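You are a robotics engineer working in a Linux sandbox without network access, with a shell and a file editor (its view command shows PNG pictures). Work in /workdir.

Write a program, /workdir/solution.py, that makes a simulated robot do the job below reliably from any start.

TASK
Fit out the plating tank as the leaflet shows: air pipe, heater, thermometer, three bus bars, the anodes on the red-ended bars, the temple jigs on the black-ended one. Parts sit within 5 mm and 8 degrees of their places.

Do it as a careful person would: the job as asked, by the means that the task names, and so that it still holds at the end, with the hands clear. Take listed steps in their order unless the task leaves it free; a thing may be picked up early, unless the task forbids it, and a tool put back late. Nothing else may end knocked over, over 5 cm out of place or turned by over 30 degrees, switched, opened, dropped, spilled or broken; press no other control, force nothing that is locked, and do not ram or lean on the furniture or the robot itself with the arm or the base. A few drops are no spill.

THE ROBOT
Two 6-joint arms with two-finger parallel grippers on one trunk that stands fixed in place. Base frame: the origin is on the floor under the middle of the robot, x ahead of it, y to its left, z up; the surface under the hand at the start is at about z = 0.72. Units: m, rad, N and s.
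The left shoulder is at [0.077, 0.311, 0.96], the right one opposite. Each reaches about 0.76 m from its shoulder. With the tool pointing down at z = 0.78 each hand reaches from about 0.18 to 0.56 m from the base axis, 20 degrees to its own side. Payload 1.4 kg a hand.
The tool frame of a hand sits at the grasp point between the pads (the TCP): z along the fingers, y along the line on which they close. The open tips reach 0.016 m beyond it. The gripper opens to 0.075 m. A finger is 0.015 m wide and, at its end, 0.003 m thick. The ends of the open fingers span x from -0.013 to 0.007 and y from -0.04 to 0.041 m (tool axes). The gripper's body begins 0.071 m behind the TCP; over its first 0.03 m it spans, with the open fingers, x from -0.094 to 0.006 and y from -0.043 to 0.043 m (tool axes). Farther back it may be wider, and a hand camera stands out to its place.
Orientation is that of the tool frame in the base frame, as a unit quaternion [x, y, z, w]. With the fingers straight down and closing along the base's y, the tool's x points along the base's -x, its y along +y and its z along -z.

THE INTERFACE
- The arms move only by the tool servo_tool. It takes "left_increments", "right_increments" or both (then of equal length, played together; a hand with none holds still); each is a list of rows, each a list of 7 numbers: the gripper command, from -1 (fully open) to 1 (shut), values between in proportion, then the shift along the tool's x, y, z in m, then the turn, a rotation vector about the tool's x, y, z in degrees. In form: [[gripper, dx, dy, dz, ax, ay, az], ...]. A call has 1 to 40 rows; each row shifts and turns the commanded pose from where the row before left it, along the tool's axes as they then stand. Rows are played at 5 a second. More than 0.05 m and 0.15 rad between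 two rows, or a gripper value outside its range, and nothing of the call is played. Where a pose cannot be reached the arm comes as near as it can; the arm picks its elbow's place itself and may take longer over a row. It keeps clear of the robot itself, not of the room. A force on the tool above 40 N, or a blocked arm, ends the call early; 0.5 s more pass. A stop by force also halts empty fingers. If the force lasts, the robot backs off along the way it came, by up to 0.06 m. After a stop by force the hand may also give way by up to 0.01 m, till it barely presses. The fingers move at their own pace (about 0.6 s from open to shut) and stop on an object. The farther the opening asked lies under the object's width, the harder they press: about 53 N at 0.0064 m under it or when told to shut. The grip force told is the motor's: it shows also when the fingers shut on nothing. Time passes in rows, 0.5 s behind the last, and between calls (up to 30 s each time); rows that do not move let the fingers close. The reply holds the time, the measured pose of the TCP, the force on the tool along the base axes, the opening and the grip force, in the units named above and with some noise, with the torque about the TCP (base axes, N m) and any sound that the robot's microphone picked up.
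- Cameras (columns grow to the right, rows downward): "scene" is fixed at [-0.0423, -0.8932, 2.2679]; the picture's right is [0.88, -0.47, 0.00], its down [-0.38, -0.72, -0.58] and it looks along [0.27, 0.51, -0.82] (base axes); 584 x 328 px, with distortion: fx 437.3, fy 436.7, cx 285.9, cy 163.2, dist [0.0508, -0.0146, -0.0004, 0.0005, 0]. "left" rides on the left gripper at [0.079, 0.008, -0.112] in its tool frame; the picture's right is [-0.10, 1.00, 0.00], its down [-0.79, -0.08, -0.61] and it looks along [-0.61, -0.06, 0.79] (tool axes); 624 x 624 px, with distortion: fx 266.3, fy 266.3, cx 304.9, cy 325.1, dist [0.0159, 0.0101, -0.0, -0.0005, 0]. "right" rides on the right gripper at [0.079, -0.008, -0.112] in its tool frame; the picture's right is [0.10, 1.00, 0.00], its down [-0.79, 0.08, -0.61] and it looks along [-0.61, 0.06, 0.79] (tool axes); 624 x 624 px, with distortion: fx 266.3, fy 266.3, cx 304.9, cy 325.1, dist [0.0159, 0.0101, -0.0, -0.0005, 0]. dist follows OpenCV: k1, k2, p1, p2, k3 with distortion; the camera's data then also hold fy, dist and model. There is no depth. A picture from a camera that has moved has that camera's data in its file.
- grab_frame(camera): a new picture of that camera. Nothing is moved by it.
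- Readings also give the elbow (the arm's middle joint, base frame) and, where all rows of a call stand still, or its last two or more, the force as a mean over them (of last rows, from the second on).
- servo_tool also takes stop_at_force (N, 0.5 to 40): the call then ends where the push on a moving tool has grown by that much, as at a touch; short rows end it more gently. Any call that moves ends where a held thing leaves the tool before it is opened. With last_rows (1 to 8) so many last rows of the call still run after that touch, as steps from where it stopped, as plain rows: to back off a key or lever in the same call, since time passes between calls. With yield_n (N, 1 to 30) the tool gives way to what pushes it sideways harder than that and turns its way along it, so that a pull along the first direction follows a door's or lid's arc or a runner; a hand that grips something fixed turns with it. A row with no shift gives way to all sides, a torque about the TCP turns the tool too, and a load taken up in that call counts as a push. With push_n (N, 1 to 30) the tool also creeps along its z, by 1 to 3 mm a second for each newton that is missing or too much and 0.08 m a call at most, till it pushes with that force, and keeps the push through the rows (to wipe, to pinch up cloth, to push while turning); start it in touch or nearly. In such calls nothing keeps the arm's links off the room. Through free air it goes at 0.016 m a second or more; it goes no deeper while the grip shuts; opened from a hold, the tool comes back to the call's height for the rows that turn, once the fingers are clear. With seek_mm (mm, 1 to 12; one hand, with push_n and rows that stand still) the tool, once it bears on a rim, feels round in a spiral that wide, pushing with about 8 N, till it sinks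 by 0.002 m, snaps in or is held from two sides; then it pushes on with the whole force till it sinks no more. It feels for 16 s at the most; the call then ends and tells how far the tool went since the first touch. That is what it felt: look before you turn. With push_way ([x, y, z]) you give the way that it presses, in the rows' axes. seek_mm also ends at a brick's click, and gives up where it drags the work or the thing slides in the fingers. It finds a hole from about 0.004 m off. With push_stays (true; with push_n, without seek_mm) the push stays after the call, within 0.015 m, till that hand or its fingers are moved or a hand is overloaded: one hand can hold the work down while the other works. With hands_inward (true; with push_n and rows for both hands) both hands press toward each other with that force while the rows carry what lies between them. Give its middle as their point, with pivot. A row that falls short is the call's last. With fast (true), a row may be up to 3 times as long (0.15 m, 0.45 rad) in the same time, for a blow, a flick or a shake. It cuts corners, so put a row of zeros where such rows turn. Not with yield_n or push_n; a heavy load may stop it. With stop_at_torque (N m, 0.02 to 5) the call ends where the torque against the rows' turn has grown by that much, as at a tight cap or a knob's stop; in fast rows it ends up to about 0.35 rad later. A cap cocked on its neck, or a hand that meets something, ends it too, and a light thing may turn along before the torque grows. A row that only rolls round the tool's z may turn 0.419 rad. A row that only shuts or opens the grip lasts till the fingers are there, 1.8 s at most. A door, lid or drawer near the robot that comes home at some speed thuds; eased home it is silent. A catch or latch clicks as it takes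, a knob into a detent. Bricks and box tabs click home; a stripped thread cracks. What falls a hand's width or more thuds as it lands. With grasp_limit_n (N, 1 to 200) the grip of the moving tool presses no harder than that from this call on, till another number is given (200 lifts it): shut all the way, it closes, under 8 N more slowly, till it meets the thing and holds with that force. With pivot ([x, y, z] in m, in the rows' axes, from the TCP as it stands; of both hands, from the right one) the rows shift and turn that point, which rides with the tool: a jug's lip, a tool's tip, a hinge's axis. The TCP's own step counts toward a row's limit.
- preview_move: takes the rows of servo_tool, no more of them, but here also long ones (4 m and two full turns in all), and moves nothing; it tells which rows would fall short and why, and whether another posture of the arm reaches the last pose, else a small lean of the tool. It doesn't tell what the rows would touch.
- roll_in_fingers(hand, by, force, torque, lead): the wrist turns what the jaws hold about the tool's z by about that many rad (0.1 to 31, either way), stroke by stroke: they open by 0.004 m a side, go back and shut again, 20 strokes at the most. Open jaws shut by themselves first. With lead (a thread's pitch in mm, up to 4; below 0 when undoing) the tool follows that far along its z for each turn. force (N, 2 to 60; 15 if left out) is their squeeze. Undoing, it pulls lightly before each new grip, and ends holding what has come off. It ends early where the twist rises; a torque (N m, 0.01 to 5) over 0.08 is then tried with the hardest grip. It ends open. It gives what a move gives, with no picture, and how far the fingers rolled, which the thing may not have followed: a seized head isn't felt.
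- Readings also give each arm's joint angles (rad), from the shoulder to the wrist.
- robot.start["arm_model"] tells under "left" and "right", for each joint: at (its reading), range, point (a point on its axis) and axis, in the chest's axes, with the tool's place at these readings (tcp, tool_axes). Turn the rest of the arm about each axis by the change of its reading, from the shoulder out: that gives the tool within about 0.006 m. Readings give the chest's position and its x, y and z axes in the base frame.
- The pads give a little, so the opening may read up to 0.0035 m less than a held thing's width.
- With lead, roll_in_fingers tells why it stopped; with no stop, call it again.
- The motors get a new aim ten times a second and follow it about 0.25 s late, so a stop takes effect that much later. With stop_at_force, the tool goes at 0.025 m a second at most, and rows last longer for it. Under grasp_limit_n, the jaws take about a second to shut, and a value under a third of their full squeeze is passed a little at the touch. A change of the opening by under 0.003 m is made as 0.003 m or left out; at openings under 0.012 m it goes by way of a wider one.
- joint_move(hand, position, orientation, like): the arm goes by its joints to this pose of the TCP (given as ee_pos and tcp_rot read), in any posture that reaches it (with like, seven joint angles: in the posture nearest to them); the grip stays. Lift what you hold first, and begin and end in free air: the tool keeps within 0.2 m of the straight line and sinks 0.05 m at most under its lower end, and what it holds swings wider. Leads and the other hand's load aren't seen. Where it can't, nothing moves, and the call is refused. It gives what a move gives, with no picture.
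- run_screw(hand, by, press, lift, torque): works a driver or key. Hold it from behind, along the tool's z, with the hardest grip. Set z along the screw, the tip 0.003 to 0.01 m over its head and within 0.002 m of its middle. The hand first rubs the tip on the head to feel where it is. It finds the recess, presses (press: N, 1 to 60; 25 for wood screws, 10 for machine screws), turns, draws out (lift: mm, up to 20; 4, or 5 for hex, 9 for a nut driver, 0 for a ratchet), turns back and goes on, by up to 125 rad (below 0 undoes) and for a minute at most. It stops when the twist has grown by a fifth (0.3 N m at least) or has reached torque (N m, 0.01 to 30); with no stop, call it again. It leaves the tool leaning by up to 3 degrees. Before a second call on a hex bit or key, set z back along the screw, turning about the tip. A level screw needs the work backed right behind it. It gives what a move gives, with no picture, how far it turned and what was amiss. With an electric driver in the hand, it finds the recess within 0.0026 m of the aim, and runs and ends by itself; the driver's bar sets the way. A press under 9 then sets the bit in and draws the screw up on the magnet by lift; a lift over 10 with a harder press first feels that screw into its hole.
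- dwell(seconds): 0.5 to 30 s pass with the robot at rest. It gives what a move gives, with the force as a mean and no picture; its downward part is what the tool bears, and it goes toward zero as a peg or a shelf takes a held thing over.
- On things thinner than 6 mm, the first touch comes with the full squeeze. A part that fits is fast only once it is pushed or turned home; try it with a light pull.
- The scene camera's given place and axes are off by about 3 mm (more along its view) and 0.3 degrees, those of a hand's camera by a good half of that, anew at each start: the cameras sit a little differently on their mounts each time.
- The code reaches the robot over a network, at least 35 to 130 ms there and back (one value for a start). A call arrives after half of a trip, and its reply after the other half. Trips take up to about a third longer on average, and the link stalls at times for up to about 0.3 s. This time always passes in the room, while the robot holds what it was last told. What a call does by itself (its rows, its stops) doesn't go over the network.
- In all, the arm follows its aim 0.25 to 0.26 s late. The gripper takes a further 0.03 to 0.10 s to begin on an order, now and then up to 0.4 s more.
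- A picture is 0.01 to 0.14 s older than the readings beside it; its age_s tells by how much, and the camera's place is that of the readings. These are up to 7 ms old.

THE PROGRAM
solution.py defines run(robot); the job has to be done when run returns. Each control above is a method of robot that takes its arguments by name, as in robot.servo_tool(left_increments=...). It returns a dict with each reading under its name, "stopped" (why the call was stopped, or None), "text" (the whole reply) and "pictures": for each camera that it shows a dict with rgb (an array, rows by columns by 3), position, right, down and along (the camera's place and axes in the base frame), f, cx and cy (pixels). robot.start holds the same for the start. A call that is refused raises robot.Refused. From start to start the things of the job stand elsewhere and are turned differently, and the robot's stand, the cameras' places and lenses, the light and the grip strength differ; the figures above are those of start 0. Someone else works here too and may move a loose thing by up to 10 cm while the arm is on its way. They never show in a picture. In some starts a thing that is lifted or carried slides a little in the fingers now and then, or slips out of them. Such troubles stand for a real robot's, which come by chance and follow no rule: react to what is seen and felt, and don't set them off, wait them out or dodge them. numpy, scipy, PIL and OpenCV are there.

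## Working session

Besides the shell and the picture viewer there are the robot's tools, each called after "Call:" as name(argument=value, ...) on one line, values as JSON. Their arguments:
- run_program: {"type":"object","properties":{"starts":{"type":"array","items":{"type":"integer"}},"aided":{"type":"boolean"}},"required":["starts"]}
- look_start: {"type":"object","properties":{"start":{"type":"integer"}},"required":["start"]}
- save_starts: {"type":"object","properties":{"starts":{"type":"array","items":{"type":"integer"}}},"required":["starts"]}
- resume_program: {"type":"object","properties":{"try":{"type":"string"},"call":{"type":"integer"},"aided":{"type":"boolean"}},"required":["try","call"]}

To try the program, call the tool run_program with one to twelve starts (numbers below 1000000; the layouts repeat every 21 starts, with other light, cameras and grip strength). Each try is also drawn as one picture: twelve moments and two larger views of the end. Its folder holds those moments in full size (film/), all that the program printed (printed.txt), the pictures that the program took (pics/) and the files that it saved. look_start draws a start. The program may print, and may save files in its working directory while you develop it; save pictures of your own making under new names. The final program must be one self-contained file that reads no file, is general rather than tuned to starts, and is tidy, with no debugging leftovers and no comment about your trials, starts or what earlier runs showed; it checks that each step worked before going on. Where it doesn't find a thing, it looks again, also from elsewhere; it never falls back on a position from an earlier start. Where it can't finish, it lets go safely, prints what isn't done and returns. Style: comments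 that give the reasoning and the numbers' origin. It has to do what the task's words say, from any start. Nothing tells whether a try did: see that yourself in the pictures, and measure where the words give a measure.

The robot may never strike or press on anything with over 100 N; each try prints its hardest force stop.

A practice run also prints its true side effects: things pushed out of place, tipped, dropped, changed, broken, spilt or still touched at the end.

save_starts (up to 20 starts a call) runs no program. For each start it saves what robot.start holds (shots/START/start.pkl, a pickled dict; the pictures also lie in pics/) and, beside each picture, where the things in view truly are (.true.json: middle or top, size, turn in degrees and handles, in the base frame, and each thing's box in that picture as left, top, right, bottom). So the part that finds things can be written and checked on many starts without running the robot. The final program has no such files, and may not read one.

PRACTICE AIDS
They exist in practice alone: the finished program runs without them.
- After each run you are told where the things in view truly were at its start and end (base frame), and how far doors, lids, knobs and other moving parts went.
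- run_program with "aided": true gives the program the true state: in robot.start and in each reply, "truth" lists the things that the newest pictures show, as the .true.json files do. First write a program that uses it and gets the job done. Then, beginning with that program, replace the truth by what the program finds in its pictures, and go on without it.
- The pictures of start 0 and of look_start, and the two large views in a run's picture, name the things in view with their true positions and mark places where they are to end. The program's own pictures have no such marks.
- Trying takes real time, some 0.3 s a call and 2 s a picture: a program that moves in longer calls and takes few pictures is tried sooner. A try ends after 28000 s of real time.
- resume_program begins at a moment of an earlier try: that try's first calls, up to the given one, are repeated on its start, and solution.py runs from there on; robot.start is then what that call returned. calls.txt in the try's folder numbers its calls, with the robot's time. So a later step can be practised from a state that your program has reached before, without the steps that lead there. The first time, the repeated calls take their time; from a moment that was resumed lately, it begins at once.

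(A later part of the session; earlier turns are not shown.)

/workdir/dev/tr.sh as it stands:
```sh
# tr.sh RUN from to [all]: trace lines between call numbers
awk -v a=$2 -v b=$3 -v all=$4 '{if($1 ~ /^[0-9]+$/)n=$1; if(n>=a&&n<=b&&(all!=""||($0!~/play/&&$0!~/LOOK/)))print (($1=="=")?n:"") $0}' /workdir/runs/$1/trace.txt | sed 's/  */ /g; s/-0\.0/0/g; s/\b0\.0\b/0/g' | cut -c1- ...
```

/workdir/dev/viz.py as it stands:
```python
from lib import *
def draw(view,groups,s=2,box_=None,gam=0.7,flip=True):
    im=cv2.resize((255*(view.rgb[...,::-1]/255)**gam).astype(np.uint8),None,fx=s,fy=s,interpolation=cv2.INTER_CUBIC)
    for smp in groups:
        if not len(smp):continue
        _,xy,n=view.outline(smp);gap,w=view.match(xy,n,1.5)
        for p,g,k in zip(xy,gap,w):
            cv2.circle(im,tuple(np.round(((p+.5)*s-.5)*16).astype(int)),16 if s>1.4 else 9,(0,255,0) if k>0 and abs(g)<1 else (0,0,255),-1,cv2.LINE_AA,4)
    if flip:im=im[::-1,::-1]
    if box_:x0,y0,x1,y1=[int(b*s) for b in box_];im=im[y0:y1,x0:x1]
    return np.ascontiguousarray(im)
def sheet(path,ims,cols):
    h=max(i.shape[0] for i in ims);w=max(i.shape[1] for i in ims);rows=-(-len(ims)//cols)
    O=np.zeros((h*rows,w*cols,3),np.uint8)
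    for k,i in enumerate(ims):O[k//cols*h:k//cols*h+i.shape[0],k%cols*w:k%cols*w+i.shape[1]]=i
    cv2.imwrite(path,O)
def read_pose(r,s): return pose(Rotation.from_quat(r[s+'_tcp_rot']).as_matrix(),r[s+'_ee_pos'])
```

```bash
cd /workdir && bash dev/tr.sh 017_start7 0 135 all | cut -c1-170
```

```text
 2 r play25 at [321 -420 1028] miss [-1.1 0.3 -0.8] [0.1 0.1 -0.4] trim [0 0 0] F [4 -2 3] w 74.9 
 4 l play20 at [374 220 1048] miss [1.6 -0.2 -0.3] [0.1 0 -0.6] trim [0 0 0] F [-5 2 -3] w 74.9 
 6 LOOK l 
 7 l play17 at [321 419 1029] miss [-1.2 -1.7 -1.0] [-0.2 0.1 0.4] trim [0 0 0] F [4 2 2] w 74.9 
 8 r play15 at [372 -249 1049] miss [0.1 0.5 -0.1] [0 0 0.1] trim [0 0 0] F [-5 -1 -4] w 74.9 
 10 LOOK r tank 0.78 anode 0.78
 11 r play15 at [322 -420 1029] miss [0.6 0 -0.7] [0.2 0.1 -0.3] trim [0 0 0] F [4 -2 3] w 74.9 
 12 l play24 at [433 98 1031] miss [0 -1.2 -0.5] [-0.1 -0.2 0.1] trim [0 0 0] F [-7 4 -4] w 74.9 
 14 LOOK l tank 0.74 anode 0.72 jig s 0.65 bar r 0.62 air p 0.67
 15 l play24 at [320 420 1029] miss [-1.1 -0.6 -0.4] [-0.1 0.1 0] trim [0 0 0] F [3 0 1] w 74.9 
 16 r play22 at [436 -129 1021] miss [0.8 -0.2 0.6] [0.2 -0.1 0.1] trim [0 0 0] F [-6 -3 -4] w 74.9 
 18 LOOK r tank 0.81 jig s 0.72 anode 0.73 heate 0.81 bar r 0.74
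18 PICK air pipe right az 110 tilt 49 lean 0
 19 r play27 at [409 -306 927] miss [-2.0 0.1 -1.5] [0.2 0.6 -0.3] trim [0 0 0] F [4 -0 0] w 31.6 
 21 LOOK r jig s 0.72 tank 0.68 anode 0.64 air p 0.75 bar r 0.81
21 = air pipe 0.75 grip[1.0 -1.8 78.5][-0.2 -0.1 -0.1] true[0.6 0.5 -0.4] tilt 0
 22 r play1 at [406 -303 878] miss [-4.9 2.6 -3.2] [0.2 1.6 0.4] trim [0 0 0] F [-0 -2 1] w 31.6 
 24 LOOK r jig s 0.67 tank 0.66 anode 0.69 air p 0.80 bar r 0.82
24 = air pipe 0.81 grip[0 -1.5 30.7][-0.2 -0.1 0] true[0.6 0.3 -0.4] tilt 0
 25 r play1 at [409 -303 876] miss [-1.4 1.1 -0.8] [0 0.2 0.2] trim [0.4 -0.8 0.6] F [-2 -0 2] w 31.6 
 26 r play1 at [410 -304 875] miss [-0.7 0 -1.2] [0 0.3 0.1] trim [1.0 -1.2 1.0] F [-4 1 -0] w 31.6 
 27 r play1 at [411 -306 872] miss [0.1 -1.4 1.1] [0.1 0.4 -0.1] trim [1.3 -1.2 1.4] F [0 2 3] w 31.6 
 28 r play1 at [411 -305 866] miss [0.1 -0.2 0.5] [0.1 0.4 0.1] trim [1.2 -0.7 1.0] F [0 1 3] w 31.6 
 29 r play1 at [410 -305 859] miss [-0.5 -0.5 -0.3] [0.1 0.4 0.1] trim [1.2 -0.6 0.8] F [-1 0 3] w 31.6 
 30 r play1 at [411 -305 854] miss [0.3 -0.4 0] [0.1 0.4 0.1] trim [1.4 -0.4 1.0] F [-1 0 2] w 31.6 
 31 r play1 at [411 -305 849] miss [0.5 0.1 0.5] [0.1 0.1 0.1] trim [1.3 -0.3 1.0] F [-1 -0 4] w 31.6 
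 33 LOOK r jig s 0.63 tank 0.74 anode 0.70 air p 0.81 bar r 0.77
33 = air pipe 0.81 grip[-0.2 0.2 -0.4][-0.1 0 0.2] true[0.5 0.3 -0.3] tilt 0
 34 r play1 at [412 -306 850] miss [1.8 -0.4 1.3] [0.1 -0.1 0.1] trim [1.1 -0.3 1.1] F [-4 2 1] w 31.6 
 35 r play1 at [412 -305 850] miss [1.8 0.5 1.1] [0 -0.2 0.3] trim [0.4 -0.1 0.6] F [1 1 2] w 31.6 
 36 r play1 at [412 -306 849] miss [1.7 -0.3 0.9] [0.1 0 0.2] trim [-0.3 -0.4 0.1] F [1 0 3] w 31.6 
 37 r play1 at [410 -306 848] miss [-0.5 -0.4 -0.9] [0.1 0 0.1] trim [-1.0 -0.2 -0.3] F [3 -0 -1] w 31.6 
 38 r play2 at [411 -305 849] miss [0.7 0.3 0.2] [0 -0.5 0.3] trim [-1.0 -0.2 -0.3] F [-2 2 1] w 14.4 
 40 LOOK r jig s 0.64 tank 0.77 anode 0.69 bar r 0.70
40 = air pipe 0.80 grip[0.3 -0.5 -0.9][-0.2 -0.1 -0.1] true[0.2 0 -0.2] tilt 0
 41 r play1 at [411 -304 856] miss [-0.6 0.7 1.3] [0 -0.4 0.1] trim [-1.9 -0.4 -0.5] F [0 0 -5] w 14.4 
 42 r play1 at [411 -305 862] miss [-0.4 -0.1 1.1] [0.1 -0.4 0] trim [-2.1 -0.7 -1.0] F [-0 1 -5] w 14.4 
 43 r play1 at [410 -305 868] miss [-0.8 -0.5 0.6] [0.1 -0.4 0] trim [-2.4 -0.7 -1.5] F [1 1 -5] w 14.4 
 44 r play1 at [410 -306 874] miss [-1.2 -0.5 0.6] [0.1 -0.4 -0.1] trim [-2.4 -0.6 -1.7] F [0 2 -5] w 14.4 
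 46 LOOK r jig s 0.65 tank 0.69 anode 0.69 bar r 0.74
46 = air pipe 0.85 grip[0.5 -0.4 -0.9][-0.2 -0.2 0] true[1.2 0.5 -0.6] tilt 0
46 PUT air pipe tank u 0 v 0 lean 0
 48 r play56 at [569 26 993] miss [-3.1 0.4 -1.6] [-0.2 0.7 0] trim [0 0 0] F [-8 -6 -3] w 14.4 
 50 LOOK r tank 0.90 anode 0.83
50 = air pipe 0.80 seat[-1.4 1.4 133.3][-0.1 -0.1 0.3] sd[0.3 0.6 0.5] grip[1.5 -1.2 -0.2][-0.1 -0.3 -0.1] true[-0.4 -3.2 0.2] tilt 1
 51 r play1 at [568 26 980] miss [-1.1 0.6 -5.4] [-0.6 0.9 0.1] trim [1.1 -0.3 0.4] F [8 5 0] w 14.4 
 52 r play1 at [572 28 988] miss [2.6 2.1 2.6] [0.2 -0.1 -0.1] trim [2.3 0 1.6] F [-6 -4 -4] w 14.4 
 53 r play1 at [572 28 986] miss [2.1 1.8 0.4] [0.3 -0.2 -0.1] trim [1.3 -1.0 0.7] F [11 8 3] w 14.4 
 54 r play1 at [572 26 987] miss [2.8 0.2 1.2] [0.4 -0.4 -0.3] trim [0.3 -2.0 0.7] F [11 7 2] w 14.4 
 55 r play1 at [571 26 986] miss [1.3 -0.3 0.5] [0.4 -0.4 -0.2] trim [-0.9 -2.4 0.5] F [12 7 2] w 14.4 
 56 r play1 at [569 25 986] miss [-0.4 -0.4 0.6] [0.2 -0.3 -0.1] trim [-1.6 -2.6 0.5] F [9 7 2] w 14.4 
 58 LOOK r tank 0.90 anode 0.86
58 = air pipe 0.81 seat[-1.4 0.2 124.1][0.2 0.2 -0.1] sd[0.3 0.5 0.4] grip[1.5 -1.1 0.1][-0.1 -0.3 -0.1] true[-0.4 -2.4 -0.7] tilt 0
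 59 r play1 at [566 21 973] miss [-3.8 -3.6 -3.4] [-0.4 0.6 -0.1] trim [-1.5 -2.6 0.4] F [6 4 0] w 14.4 
 60 r play1 at [567 22 970] miss [-2.4 -2.7 4.6] [-0.1 0.1 -0.3] trim [-0.3 -1.4 1.6] F [1 1 2] w 14.4 
 61 r play1 at [568 23 969] miss [-1.9 -2.0 4.0] [-0.1 0.1 -0.2] trim [-0.3 -1.4 1.6] F [-7 -5 -2] w 14.4 
 62 r play1 at [568 25 955] miss [-1.1 -0.5 1.0] [-0.2 0.1 -0.2] trim [0.7 -0.4 0.4] F [-0 -0 2] w 14.4 
 63 r play1 at [569 25 941] miss [-0.9 -0.6 -2.1] [-0.3 0.2 -0.3] trim [1.4 -0.1 -0.1] F [0 1 2] w 14.4 
 64 r play1 at [570 26 931] miss [0.8 -0.3 -1.1] [-0.3 0.2 -0.3] trim [2.2 0.5 0.5] F [-0 -0 3] w 14.4 
 65 r play1 at [570 25 921] miss [0.1 -0.9 -0.1] [-0.3 0.2 -0.4] trim [2.4 1.0 0.8] F [-2 -0 2] w 14.4 
 67 LOOK r tank 0.90 anode 0.83
67 = air pipe 0.78 seat[-0.1 0.2 60.8][0 -0.2 -0.2] sd[0.2 0.3 0.3] grip[1.6 -1.2 0][-0.2 -0.4 -0.1] true[-0.6 -2.4 -0.4] tilt 1
 68 r play1 at [570 25 913] miss [1.0 -0.2 -0.6] [-0.3 0.4 -0.3] trim [2.5 1.5 1.0] F [-4 -2 2] w 14.4 
 69 r play1 at [570 26 907] miss [0.6 0.3 -0.2] [-0.5 0.4 -0.3] trim [2.6 1.9 1.0] F [-1 1 2] w 14.4 
 70 r play1 at [570 25 900] miss [0.6 -0.3 -0.6] [-0.5 0.4 -0.3] trim [3.0 2.2 0.8] F [0 -0 3] w 14.4 
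 71 r play1 at [571 27 893] miss [1.8 1.2 -0.9] [-0.4 0.4 -0.3] trim [3.4 2.9 0.8] F [1 0 2] w 14.4 
 72 r play1 at [571 28 886] miss [1.2 1.6 -0.9] [-0.4 0.4 -0.3] trim [3.2 2.8 1.0] F [-0 -1 2] w 14.4 
 73 r play1 at [570 27 881] miss [0.5 1.1 0.2] [-0.4 0.4 -0.3] trim [3.3 2.5 1.1] F [-1 -1 2] w 14.4 
 75 LOOK r tank 0.90 anode 0.79
75 = air pipe 0.77 seat[-4.3 10.7 19.6][4.1 1.6 -0.3] sd[2.4 5.8 1.1] grip[6.1 -11.0 2.2][-4.4 -2.4 -0.1] true[-4.3 -4.3 0.7] tilt 1
75 TROUBLE the air pipe has slid in the fingers
 76 r play1 at [572 29 890] miss [2.3 2.3 0.7] [0.1 0 0] trim [3.0 2.1 1.3] F [-6 -4 -2] w 14.4 
 77 r play1 at [572 28 899] miss [1.2 1.2 -1.1] [-0.3 0.3 0] trim [2.1 1.2 1.1] F [0 -1 -5] w 14.4 
 78 r play1 at [572 28 908] miss [1.1 0.7 -1.4] [-0.2 0.2 -0.1] trim [1.6 0.7 1.5] F [2 0 -5] w 14.4 
 79 r play1 at [572 27 919] miss [0.9 0.2 -0.1] [-0.2 0.2 -0.1] trim [1.2 0.5 2.1] F [0 0 -4] w 14.4 
 80 r play1 at [572 27 929] miss [1.2 0.1 -0.4] [-0.2 0.2 -0.1] trim [0.9 0.4 2.1] F [1 -0 -5] w 14.4 
 81 r play1 at [572 27 938] miss [1.5 0 -0.3] [-0.2 0.2 -0.1] trim [0.4 0.4 2.3] F [1 0 -4] w 14.4 
 82 r play1 at [572 27 949] miss [1.5 0 0.7] [-0.3 0.2 -0.3] trim [-0.2 0.5 2.4] F [0 -0 -3] w 14.4 
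 83 r play1 at [572 27 958] miss [0.9 0.2 -0.4] [-0.2 0.2 -0.1] trim [-0.8 0.5 2.2] F [-0 -1 -5] w 14.4 
 84 r play1 at [570 27 965] miss [-0.8 0.6 -2.5] [-0.4 0.3 -0.1] trim [-1.1 0.4 2.4] F [-0 -1 -4] w 14.4 
 85 r play1 at [572 27 981] miss [1.5 0.4 3.3] [0.1 -0.1 0] trim [-0.8 0.2 3.4] F [-7 -4 -2] w 14.4 
 86 r play1 at [570 25 989] miss [-0.8 -0.8 1.9] [-0.2 0.2 -0.1] trim [-1.4 0 2.2] F [-10 -7 -4] w 14.4 
 87 r play1 at [570 26 998] miss [-0.4 -0.5 1.6] [-0.1 0.1 -0.1] trim [-1.1 0.3 1.4] F [-10 -8 -5] w 14.4 
87 PUT air pipe tank u 0 v 0 lean 0
 88 r play6 at [568 26 994] miss [-0.2 1.1 1.2] [0.6 0 0.2] trim [0 0 0] F [-12 -8 -5] w 14.4 
 90 LOOK r tank 0.82 anode 0.88
90 = air pipe 0.80 seat[0.4 -11.6 135.9][-4.5 -1.7 0] sd[0.3 0.5 0.4] grip[1.6 -0.6 -0.2][0.2 -0.3 0.2] true[-0.7 -2.7 -0.9] tilt 5
90 TROUBLE the air pipe has slid in the fingers
90 PUT air pipe tank u 0 v 0 lean 0
 91 r play8 at [567 21 988] miss [-2.3 -1.3 -4.7] [-0.5 0.9 -0.2] trim [0 0 0] F [10 8 2] w 14.4 
 93 LOOK r tank 0.90 anode 0.89
93 = air pipe 0.79 seat[1.6 -3.4 127.6][-0.6 -0.3 -0.2] sd[0.3 0.5 0.4] grip[1.5 -0.5 -0.1][0.2 -0.3 0.1] true[0.3 -2.5 -1.2] tilt 1
 94 r play1 at [569 23 986] miss [-0.5 0.4 -0.1] [-0.1 0.5 -0.2] trim [1.2 0.7 1.2] F [4 3 1] w 14.4 
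 95 r play1 at [572 25 990] miss [2.1 1.8 4.0] [0.2 -0.1 -0.2] trim [1.9 0.6 1.3] F [-10 -8 -4] w 14.4 
 96 r play1 at [571 24 982] miss [1.5 1.0 -3.7] [-0.3 -0.1 0.1] trim [1.2 -0.2 0.1] F [9 6 1] w 14.4 
 97 r play1 at [575 26 988] miss [5.2 2.7 1.8] [0.3 -1.0 0] trim [0.4 -0.4 1.3] F [-3 -1 -4] w 14.4 
 98 r play1 at [570 23 981] miss [-0.2 0.1 -4.4] [-0.3 0 0.2] trim [-0.8 -1.6 0.6] F [-0 0 -3] w 14.4 
 99 r play1 at [571 23 985] miss [1.4 -0.2 -0.6] [-0.1 -0.3 0] trim [-0.8 -1.4 1.8] F [-5 -2 -4] w 14.4 
 101 LOOK r tank 0.90 anode 0.91
101 = air pipe 0.80 seat[0.5 2.1 125.5][0.4 -0.2 0.1] sd[0.3 0.4 0.4] grip[1.5 -0.5 0][0.1 -0.3 0.1] true[-0.6 -2.4 -0.1] tilt 0
 102 r play1 at [565 21 972] miss [-5.1 -2.8 -3.2] [-1.0 1.1 0.2] trim [-1.6 -1.1 1.5] F [10 8 2] w 14.4 
 103 r play1 at [567 22 967] miss [-2.9 -1.4 2.9] [-0.7 0.5 0.2] trim [-0.4 0.1 2.2] F [2 2 2] w 14.4 
 104 r play1 at [567 23 967] miss [-2.4 -1.2 2.9] [-0.4 0.4 0.2] trim [-0.4 0.1 2.2] F [-1 0 0] w 14.4 
 105 r play1 at [569 24 953] miss [-0.9 0.3 -0.4] [-0.5 0.6 0.1] trim [0.8 0.9 1.0] F [-5 -3 0] w 14.4 
 106 r play1 at [568 25 940] miss [-1.2 0.5 -2.2] [-0.5 0.5 0.1] trim [1.6 1.2 0.8] F [1 1 3] w 14.4 
 107 r play1 at [570 25 930] miss [0.8 0.9 -1.0] [-0.3 0.3 0] trim [2.5 1.5 1.4] F [-3 -4 1] w 14.4 
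 108 r play1 at [570 24 919] miss [0.6 -0.2 -2.0] [-0.6 0.6 0] trim [2.5 1.4 1.6] F [0 0 2] w 14.4 
 110 LOOK r tank 0.89 anode 0.82
110 = air pipe 0.76 seat[1.2 0.1 58.9][-0.3 -0.5 0] sd[0.2 0.3 0.3] grip[1.6 -0.7 0][0 -0.4 0.1] true[-0.5 -2.2 -0.3] tilt 1
 111 r play1 at [569 26 911] miss [0.5 1.2 -1.5] [-0.4 0.7 -0.3] trim [2.9 1.7 2.3] F [-0 -0 2] w 14.4 
 112 r play1 at [570 27 905] miss [1.4 1.2 0.4] [-0.3 0.6 -0.3] trim [3.5 1.7 2.7] F [-2 -1 2] w 14.4 
 113 r play1 at [570 26 897] miss [1.5 0.2 0.6] [-0.2 0.6 -0.4] trim [3.6 1.5 2.4] F [0 1 3] w 14.4 
 114 r play1 at [570 26 889] miss [1.4 0.3 0.2] [-0.3 0.7 -0.3] trim [3.8 1.7 2.1] F [-1 0 3] w 14.4 
 115 r play1 at [571 27 880] miss [1.9 1.2 0.1] [-0.3 0.6 -0.3] trim [4.1 1.9 1.9] F [-1 -0 3] w 14.4 
 117 LOOK r tank 0.90 anode 0.78
117 = air pipe 0.79 seat[-3.6 7.0 21.3][0.4 0.2 0.1] sd[0.7 0.8 0.6] grip[4.1 -6.6 0.2][-0.8 -0.9 -0.3] true[-5.5 -3.9 -0.9] tilt 1
117 TROUBLE the air pipe has slid in the fingers
 118 r play1 at [574 29 892] miss [3.0 1.6 1.7] [0.3 0 -0.1] trim [3.2 1.3 1.8] F [-8 -6 -1] w 14.4 
 119 r play1 at [572 29 898] miss [0.8 1.5 -2.2] [-0.2 0.7 -0.2] trim [2.0 0.6 1.1] F [1 1 -5] w 14.4 
 120 r play1 at [572 29 910] miss [0.5 1.4 0.5] [0.1 0.5 -0.1] trim [1.7 0.1 2.0] F [3 1 -4] w 14.4 
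 121 r play1 at [572 28 918] miss [0.9 0.3 -0.4] [-0.1 0.6 -0.3] trim [1.5 -0.5 1.8] F [1 -0 -5] w 14.4 
 122 r play1 at [571 27 928] miss [0.1 0 0.3] [-0.1 0.6 -0.1] trim [1.2 -0.6 2.0] F [2 1 -3] w 14.4 
 123 r play1 at [572 26 938] miss [0.3 -0.9 0.1] [0 0.5 -0.2] trim [1.1 -0.6 1.9] F [3 1 -4] w 14.4 
 124 r play1 at [572 26 947] miss [0.9 -1.4 -0.2] [0 0.5 -0.3] trim [1.0 -0.3 1.9] F [-0 0 -4] w 14.4 
 125 r play1 at [572 28 958] miss [0.7 0.6 2.2] [0.1 0.4 -0.2] trim [0.7 0.3 2.0] F [-2 -1 -4] w 14.4 
 126 r play1 at [571 26 962] miss [0.1 -0.6 -3.3] [-0.1 0.6 -0.3] trim [0.4 0 1.1] F [1 0 -4] w 14.4 
 127 r play1 at [572 26 973] miss [1.2 -0.4 -1.6] [0.2 0.3 -0.2] trim [0.4 0.3 2.3] F [-5 -4 -3] w 14.4 
 128 r play1 at [571 26 983] miss [-0.5 -0.2 -1.4] [0.1 0.3 -0.1] trim [-0.1 0.4 3.0] F [-7 -6 -6] w 14.4 
 129 r play1 at [572 27 996] miss [0.5 0.7 2.9] [0.4 0 0] trim [0.1 0.5 3.5] F [-10 -7 -4] w 14.4 
129 PUT air pipe tank u 0 v 0 lean 0
 130 r play2 at [563 23 988] miss [-2.0 -0.2 -4.5] [-0.3 0.9 0] trim [0 0 0] F [10 7 2] w 14.4 
 132 LOOK r tank 0.84 anode 0.87
132 = air pipe 0.81 seat[2.6 -9.6 128.6][-1.8 -0.8 -0.6] sd[0.3 0.5 0.5] grip[1.6 0.1 -0.1][0.3 -0.3 0.4] true[-0.1 -2.1 -1.0] tilt 2
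132 TROUBLE the air pipe has slid in the fingers
 133 r play1 at [565 26 1000] miss [1.5 1.8 2.8] [0.4 -0.4 0.1] trim [0.7 -0.2 1.2] F [-9 -8 -3] w 14.4 
133 PUT air pipe tank u 0 v 0 lean 0
 134 r play3 at [566 24 988] miss [-2.2 -0.3 -5.5] [-0.2 1.1 0] trim [0 0 0] F [11 8 3] w 14.4 
```

```bash
cd /workdir && cat dev/show.py; python3 dev/show.py 017_start7 67 75 117 753
```

```text
import sys,cv2,numpy as np
sys.path.insert(0,'dev')
from viz import sheet
run=sys.argv[1];ns=[a for a in sys.argv[2:] if a.isdigit()]
ims=[]
for n in ns:
    im=cv2.imread('runs/%s/look/%04d.jpg'%(run,int(n)))
    im=im[170:] if 'full' not in sys.argv else im
    cv2.putText(im,n,(5,20),0,.6,(255,255,0),2);ims.append(im)
sheet('v/a.png',ims,3)
```

View /workdir/v/a.png

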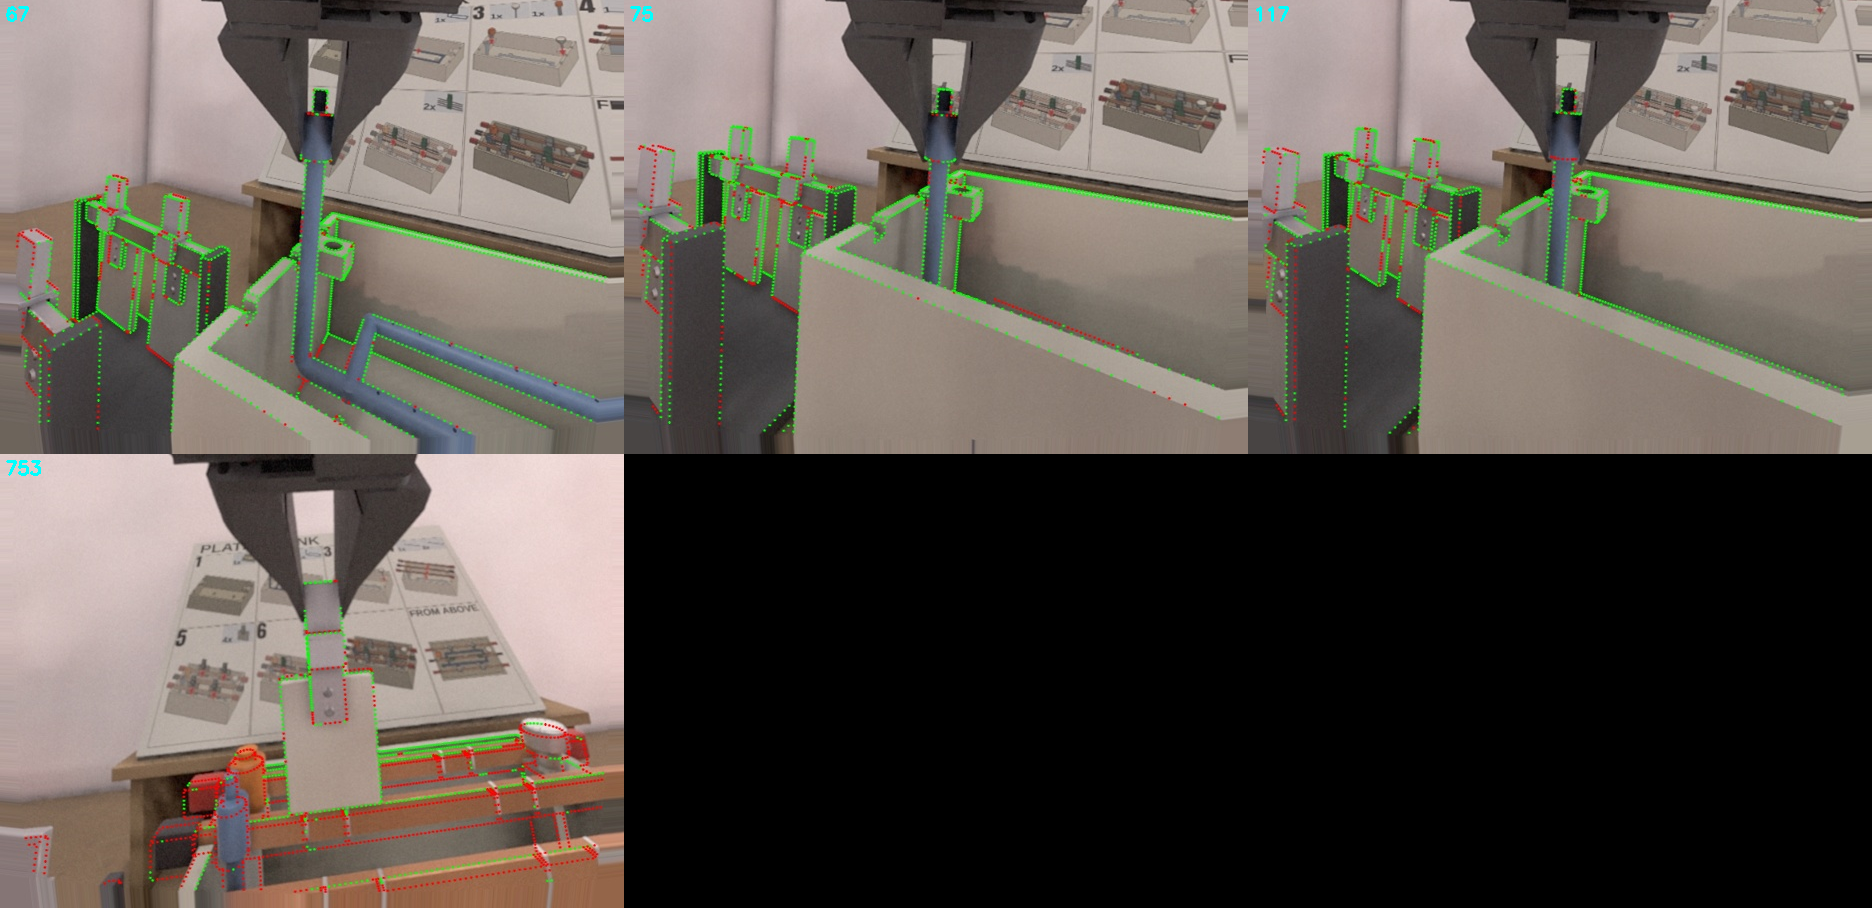

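```bash
cd /workdir && bash dev/tr.sh 017_start7 396 520 | cut -c1-170;  bash dev/tr.sh 017_start7 412 426 all | cut -c1-150; bash dev/tr.sh 017_start7 700 770 | cut -c1-170; bash dev/tr.sh 017_start7 810 860 | cut -c1-170; bash dev/tr.sh 017_start7 1037 1105 | cut -c1-170
```

```text
399 = bus bar 0.81 grip[0.4 0.1 -2.2][-0.2 0.4 0.1] true[1.8 1.5 -0.8] tilt 2
399 PUT bus bar tank u 0 v 48 lean 28
402 = bus bar 0.74 seat[0.4 -6.5 54.7][27.0 -0.3 -0.2] sd[0.7 0.2 0.5] grip[0.4 -0.1 -2.1][-0.1 0.3 0.1] true[-0.5 -0.3 0.2] tilt 27
410 = bus bar 0.70 seat[0.3 2.2 45.1][28.5 -0.3 -0.2] sd[0.7 0.2 0.4] grip[0.5 0 -2.1][-0.1 0.2 0.1] true[-0.1 -0.5 -0.2] tilt 28
418 = bus bar 0.74 seat[-0.2 -1.7 23.3][29.0 0 0] sd[0.6 0.2 0.4] grip[0.6 -0.1 -2.1][-0.1 0.2 0.2] true[-0.2 -0.9 0.5] tilt 29
425 = bus bar 0.71 seat[-0.9 -2.5 18.6][28.9 0.4 0.1] sd[0.6 0.2 0.4] grip[0.6 -0.1 -2.0][-0.1 0.2 0.2] true[-0.4 -0.5 0.3] tilt 29
425 TROUBLE the bus bar is held up on its way in
427 PUT bus bar tank u 0 v 48 lean 28
430 = bus bar 0.73 seat[2.0 -6.8 51.9][26.9 -0.4 -0.1] sd[0.6 0.2 0.4] grip[0.7 -0.1 -2.0][-0.2 0.1 0.2] true[-0.2 -0.5 -0.1] tilt 27
438 = bus bar 0.73 seat[0.4 1.5 44.8][28.3 -0.2 -0.5] sd[0.6 0.2 0.4] grip[0.7 -0.1 -2.0][-0.2 0 0.2] true[-0.4 -1.2 0.1] tilt 28
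446 = bus bar 0.73 seat[-0.6 -1.7 23.1][28.9 0.2 0] sd[0.6 0.2 0.4] grip[0.8 -0.1 -2.0][-0.2 0 0.2] true[-0.2 -1.1 -0.3] tilt 29
453 = bus bar 0.72 seat[0.2 -3.6 11.0][29.6 0.7 0.5] sd[0.6 0.2 0.3] grip[0.7 -0.1 -2.0][-0.2 0 0.2] true[-0.4 -0.3 -0.1] tilt 29
453 TROUBLE the bus bar is held up on its way in
456 PUT bus bar tank u 0 v 48 lean 28
459 = bus bar 0.74 seat[3.8 -6.0 52.4][26.9 -0.6 -0.3] sd[0.6 0.2 0.4] grip[0.8 -0.1 -2.0][-0.2 0 0.2] true[0 -0.8 0.4] tilt 27
467 = bus bar 0.77 seat[-1.5 3.9 49.8][29.2 0.2 -0.6] sd[0.6 0.2 0.4] grip[0.9 -0.1 -2.0][-0.2 -0.1 0.3] true[-0.9 -1.1 0.1] tilt 29
477 = bus bar 0.75 seat[-2.0 1.8 30.4][29.8 0.3 0.6] sd[0.6 0.2 0.4] grip[0.9 -0.1 -2.0][-0.2 -0.1 0.3] true[-0.7 -1.6 0.5] tilt 30
477 TROUBLE the bus bar is held up on its way in
477 PUT bus bar tank u 0 v 48 lean 28
480 = bus bar 0.75 seat[0.9 -6.9 53.2][26.6 -0.3 -0.1] sd[0.6 0.2 0.4] grip[1.0 -0.1 -2.0][-0.3 -0.1 0.3] true[0 -0.6 -0.4] tilt 26
488 = bus bar 0.72 seat[-1.6 0.8 43.5][28.0 0.2 -0.2] sd[0.6 0.2 0.4] grip[1.1 -0.1 -2.0][-0.3 -0.2 0.3] true[-0.7 -1.2 0.4] tilt 28
496 = bus bar 0.75 seat[1.1 -1.7 20.7][28.9 -0.1 -0.4] sd[0.6 0.2 0.3] grip[1.1 -0.1 -2.0][-0.3 -0.2 0.3] true[-0.2 -1.4 0.1] tilt 29
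507 = bus bar 0.73 seat[0 -2.7 4.3][30.3 0.2 -0.3] sd[0.6 0.2 0.3] grip[1.1 -0.1 -2.0][-0.3 -0.2 0.3] true[-0.3 -1.5 -0.4] tilt 30
515 = bus bar 0.80 seat[-1.3 -0.2 0][-0.4 0 0] sd[0.5 0.2 0.3] grip[-1.3 7.3 52.0][35.8 0.2 0.1] true[-0.8 -2.8 -0.1] tilt 0
518 PICK bus bar right az 180 tilt 28 lean 18
 412 r play1 at [638 -81 881] miss [-0.2 0.7 -2.4] [-0.3 -0.1 0] trim [-2.4 0.3 6.1] F [14 4 -3] w 5.9 
 413 r play1 at [639 -80 879] miss [1.0 1.1 1.4] [-0.1 -0.6 0] trim [-2.3 0 7.1] F [11 3 -2] w 5.9 
 414 r play1 at [638 -81 873] miss [-0.5 0.8 0.4] [-0.1 -0.4 0] trim [-2.8 -0.5 6.5] F [11 2 -2] w 5.9 
 415 r play1 at [638 -81 870] miss [-0.1 0.5 1.5] [-0.1 -0.6 0] trim [-2.6 -0.8 6.3] F [9 3 -2] w 5.9 
 416 r play1 at [639 -81 866] miss [0.4 0.8 2.7] [0 -0.9 0] trim [-2.6 -1.0 5.7] F [-2 -1 -1] w 5.9 
 418 LOOK r tank 0.71 heate 0.89
418 = bus bar 0.74 seat[-0.2 -1.7 23.3][29.0 0 0] sd[0.6 0.2 0.4] grip[0.6 -0.1 -2.1][-0.1 0.2 0.2] true[-0.2 -0.9 0.5] tilt 29
 419 r play1 at [639 -81 865] miss [0.8 1.0 5.0] [0.1 -0.7 0] trim [-3.0 -0.9 4.6] F [-5 -1 -0] w 5.9 
 420 r play1 at [639 -82 865] miss [0.8 0.3 4.5] [0.1 -0.7 0] trim [-3.0 -0.9 4.6] F [3 1 -0] w 5.9 
 421 r play1 at [639 -82 861] miss [0.6 -0.2 3.8] [0.1 -0.8 -0.1] trim [-3.3 -1.0 3.4] F [0 1 1] w 5.9 
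 422 r play1 at [639 -82 861] miss [0.8 -0.1 3.7] [0.2 -0.9 0] trim [-3.3 -1.0 3.4] F [1 1 1] w 5.9 
 423 r play1 at [639 -81 863] miss [-0.3 0.9 1.6] [0.2 0.1 0.2] trim [-2.6 -1.0 5.7] F [-1 -0 -6] w 5.9 
 425 LOOK r tank 0.72 heate 0.84
425 = bus bar 0.71 seat[-0.9 -2.5 18.6][28.9 0.4 0.1] sd[0.6 0.2 0.4] grip[0.6 -0.1 -2.0][-0.1 0.2 0.2] true[-0.4 -0.5 0.3] tilt 29
425 TROUBLE the bus bar is held up on its way in
 426 r play1 at [640 -80 875] miss [0.9 2.3 5.0] [0.9 -0.7 0.4] trim [-2.5 -0.9 5.1] F [-2 -1 -6] w 5.9 
714 = anode 0.72 grip[-0.1 0.7 -0.4][-0.3 -0.3 0.1] true[1.3 -0.2 -0.6] tilt 6
714 PUT anode tank u -50 v -48 lean 0
717 = anode 0.67 seat[-0.8 1.0 113.6][-0.8 0.3 0.1] sd[0.4 0.7 0.3] grip[0 0.7 -0.5][-0.3 -0.3 -0.1] true[0.8 -0.6 -0.7] tilt 1
725 = anode 0.64 seat[1.1 2.8 105.6][-0.3 0 -0.2] sd[0.3 0.6 0.3] grip[0 0.8 -0.6][-0.4 -0.3 -0.2] true[0.6 -1.5 -0.7] tilt 1
734 = anode 0.69 seat[0.6 4.0 44.7][0.4 -0.5 -0.1] sd[0.3 0.5 0.2] grip[0 0.7 -0.6][-0.4 -0.3 -0.1] true[0.9 -0.5 0.2] tilt 1
741 = anode 0.64 seat[-2.1 -1.2 22.6][-10.0 0.3 -0.1] sd[0.3 1.5 0.3] grip[0.3 4.0 -0.9][10.1 -0.8 0] true[10.1 -0.5 -1.8] tilt 0
741 TROUBLE the anode has slid in the fingers
750 PUT anode tank u -50 v -48 lean 0
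753 = anode 0.69 seat[-1.7 3.0 108.5][8.6 0.5 0] sd[0.4 1.0 0.5] grip[-0.1 0.1 -0.5][0.2 -0.2 -0.1] true[0.1 0.5 -3.3] tilt 8
753 TROUBLE the anode has slid in the fingers
753 PUT anode tank u -50 v -48 lean 0
756 = anode 0.67 seat[0.2 -2.6 110.8][-1.1 0.5 -0.4] sd[0.4 0.8 0.3] grip[0 0.3 -0.6][-0.2 -0.2 -0.2] true[0.2 -0.6 0.2] tilt 2
764 = anode 0.64 seat[2.9 6.3 109.3][0.3 -0.7 -0.1] sd[0.3 0.7 0.3] grip[0 0.4 -0.6][-0.2 -0.2 -0.2] true[0.6 -1.3 -0.4] tilt 1
769 = anode 0.70 seat[-0.7 11.2 113.5][2.1 -1.1 0.9] sd[0.3 0.6 0.3] grip[0 0.5 -0.6][-0.3 -0.2 -0.2] true[0.6 -0.8 -0.7] tilt 2
769 TROUBLE the anode is held up on its way in
769 PUT anode tank u -50 v -48 lean 0
814 = anode 0.80 seat[1.0 -1.6 2.0][-1.4 0.3 -0.3] sd[0.4 1.0 0.5] grip[0.7 5.3 41.2][7.8 -1.2 3.2] true[0.5 -0.4 -2.0] tilt 5
816 PICK anode right az 90 tilt 49 lean 0
820 = anode 0.78 grip[-2.9 0.1 62.5][0.1 0.2 0] true[0 -0.1 -2.0] tilt 5
823 = anode 0.85 grip[-0.2 0.6 31.0][0.3 -0.1 -0.4] true[0.2 0.2 -2.0] tilt 5
836 = anode 0.81 grip[0.5 -2.0 1.4][3.0 0.2 -0.1] true[0.7 0.6 -0.7] tilt 5
845 = anode 0.87 grip[-0.6 3.3 2.2][14.1 0.5 -0.1] true[10.2 0.4 -2.1] tilt 5
845 TROUBLE the anode has slid in the fingers
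856 PUT anode tank u 49 v 48 lean 0
859 = anode 0.63 seat[2.9 1.9 108.9][7.5 0 -0.6] sd[1.7 1.1 0.6] grip[-0.4 0.1 1.7][4.3 0.2 0.7] true[-0.5 1.6 1.2] tilt 11
859 TROUBLE the anode has slid in the fingers
859 PUT anode tank u 49 v 48 lean 0
1037 PUT anode tank u -50 v -48 lean 4
1040 = anode 0.73 seat[-4.1 -11.8 105.9][2.0 1.0 -0.3] sd[0.3 0.6 0.3] grip[0.2 -2.8 1.8][-2.8 0.2 0.6] true[1.0 -0.9 -1.1] tilt 2
1048 = anode 0.71 seat[3.0 -0.9 109.7][4.4 -0.3 0] sd[0.3 0.6 0.3] grip[0.2 -2.7 1.8][-2.8 0.2 0.6] true[-0.3 -1.1 0] tilt 4
1057 = anode 0.70 seat[0.5 2.4 40.6][0.4 -0.9 -0.6] sd[0.3 0.5 0.3] grip[0.2 -2.7 1.8][-2.8 0.2 0.6] true[-0.4 -0.2 0.2] tilt 1
1064 = anode 0.64 seat[0.1 1.3 20.8][0.3 -1.1 -0.3] sd[0.3 0.5 0.3] grip[0.2 -2.7 1.8][-2.8 0.2 0.6] true[-0.3 -0.5 0] tilt 1
1074 = anode 0.77 seat[-0.9 0.6 0.4][0.8 -1.0 0] sd[0.4 0.6 0.3] grip[0.2 -2.7 1.8][-2.8 0.2 0.6] true[0.2 -0.5 -0.5] tilt 1
1082 = anode 0.79 seat[-1.0 -0.6 1.4][-5.2 0.2 -0.1] sd[0.4 1.3 0.6] grip[-1.1 -1.5 36.0][5.6 -3.0 0.5] true[1.9 -1.1 -1.5] tilt 5
1084 PICK anode right az 90 tilt 52 lean 4
1088 = anode 0.84 grip[-1.7 -2.4 62.8][0.4 -0.1 0.1] true[1.1 -0.9 -1.1] tilt 5
1091 = anode 0.84 grip[-0.2 1.1 31.7][-0.1 0 -0.3] true[1.3 -0.7 -1.2] tilt 5
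1099 = anode 0.90 grip[1.3 2.3 1.3][11.1 0.1 -0.2] true[8.9 -0.3 -1.6] tilt 5
1099 TROUBLE the anode has been moved
1105 TROUBLE no hand reaches with the anode
1105 TROUBLE no hand reaches with the anode
1105 TROUBLE no hand reaches with the anode
1105 TROUBLE no hand reaches with the anode
1105 TROUBLE no hand reaches with the anode
1105 TROUBLE the anode would not go into its place
Traceback (most recent call last):
 File "solution.py", line 1668, in run
 try:Job(Recorder(robot)).fit_out();_log('END')
 ~~~~~~~~~~~~~~~~~~~~~~~~~~~~^^
 File "solution.py", line 1585, in fit_out
 self.install(anode, BarSeat(tank, bar, u), [BarSeat(tank, near, -50)])
 ~~~~~~~~~~~~^^^^^^^^^^^^^^^^^^^^^^^^^^^^^^^^^^^^^^^^^^^^^^^^^^^^^^^^^^
 File "solution.py", line 1573, in install
 raise Trouble("the %s would not go into its place" % part.name)
<run_path>.Trouble: the anode would not go into its place
```

```bash
cd /workdir && python3 dev/show.py 017_start7 425 741 845 1099 1084 816
```

```text
[ WARN:0@0.760] global loadsave.cpp:275 findDecoder imread_('runs/017_start7/look/1084.jpg'): can't open/read file: check file path/integrity
Traceback (most recent call last):
  File "/workdir/dev/show.py", line 8, in <module>
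    im=im[170:] if 'full' not in sys.argv else im
       ~~^^^^^^
TypeError: 'NoneType' object is not subscriptable
```

View /workdir/v/a.png

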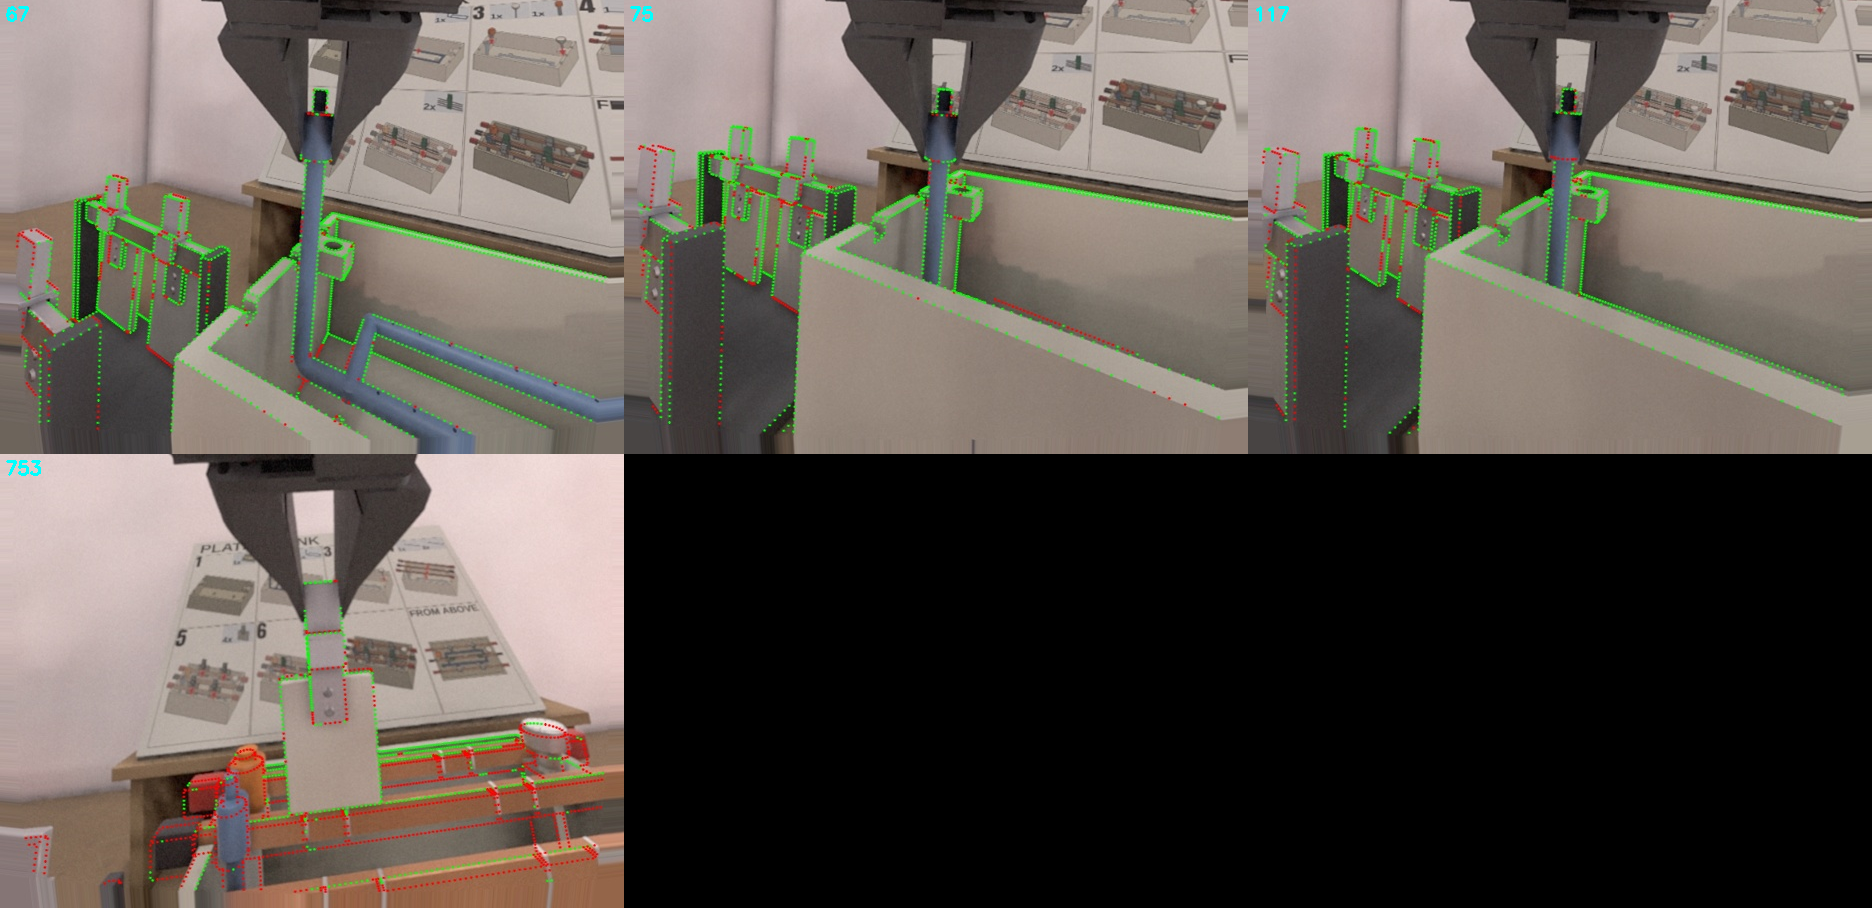

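```bash
cd /workdir && python3 dev/show.py 017_start7 425 741 845 1099 1091 836; bash dev/tr.sh 017_start7 753 770 all | cut -c1-150;
```

```text
 753 LOOK l tank 0.69
753 = anode 0.69 seat[-1.7 3.0 108.5][8.6 0.5 0] sd[0.4 1.0 0.5] grip[-0.1 0.1 -0.5][0.2 -0.2 -0.1] true[0.1 0.5 -3.3] tilt 8
753 TROUBLE the anode has slid in the fingers
753 PUT anode tank u -50 v -48 lean 0
 754 l play10 at [545 -37 983] miss [-2.9 0.6 -4.1] [0.4 0.8 -0.2] trim [0 0 0] F [-10 9 -5] w 17.5 
 756 LOOK l tank 0.76
756 = anode 0.67 seat[0.2 -2.6 110.8][-1.1 0.5 -0.4] sd[0.4 0.8 0.3] grip[0 0.3 -0.6][-0.2 -0.2 -0.2] true[0.2 -0.6 0.2] tilt 2
 757 l play1 at [546 -35 973] miss [-3.0 0.7 -7.5] [0.6 1.6 -0.4] trim [1.2 -0.5 1.2] F [1 -2 -0] w 17.5 
 758 l play1 at [550 -40 977] miss [0.4 -4.2 -4.1] [-0.1 0.9 -0.5] trim [2.4 -0.9 2.4] F [4 -4 0] w 17.5 
 759 l play1 at [550 -39 974] miss [0.5 -2.3 -6.1] [0.1 1.1 -0.4] trim [2.4 0.3 3.6] F [9 -8 0] w 17.5 
 760 l play1 at [551 -39 976] miss [1.9 -2.2 -4.9] [-0.1 0.8 -0.3] trim [2.5 1.2 4.8] F [6 -6 -1] w 17.5 
 761 l play1 at [552 -38 977] miss [2.5 -1.7 -3.3] [0 0.5 0.1] trim [1.9 2.1 6.0] F [0 -1 -4] w 17.5 
 762 l play1 at [552 -38 982] miss [3.4 -1.6 1.5] [-0.6 -0.3 0.1] trim [1.0 2.8 7.2] F [10 -10 -0] w 17.5 
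 764 LOOK l tank 0.77
764 = anode 0.64 seat[2.9 6.3 109.3][0.3 -0.7 -0.1] sd[0.3 0.7 0.3] grip[0 0.4 -0.6][-0.2 -0.2 -0.2] true[0.6 -1.3 -0.4] tilt 1
 765 l play1 at [552 -34 977] miss [2.3 2.4 4.6] [-0.4 -0.4 0.3] trim [-0.2 3.8 6.8] F [9 -9 0] w 17.5 
 766 l play1 at [552 -36 977] miss [3.0 0.6 5.9] [-0.7 -1.0 0.4] trim [-0.2 3.8 6.8] F [-0 -0 -3] w 17.5 
 767 l play1 at [557 -35 986] miss [4.3 1.0 8.3] [-0.3 -1.1 0.6] trim [1.0 2.8 7.2] F [2 -2 -1] w 17.5 
 769 LOOK l tank 0.80
769 = anode 0.70 seat[-0.7 11.2 113.5][2.1 -1.1 0.9] sd[0.3 0.6 0.3] grip[0 0.5 -0.6][-0.3 -0.2 -0.2] true[0.6 -0.8 -0.7] tilt 2
769 TROUBLE the anode is held up on its way in
769 PUT anode tank u -50 v -48 lean 0
 770 l play3 at [546 -36 986] miss [-3.2 0 -3.6] [0.3 0.8 -0.5] trim [0 0 0] F [-10 9 -7] w 17.5 
```

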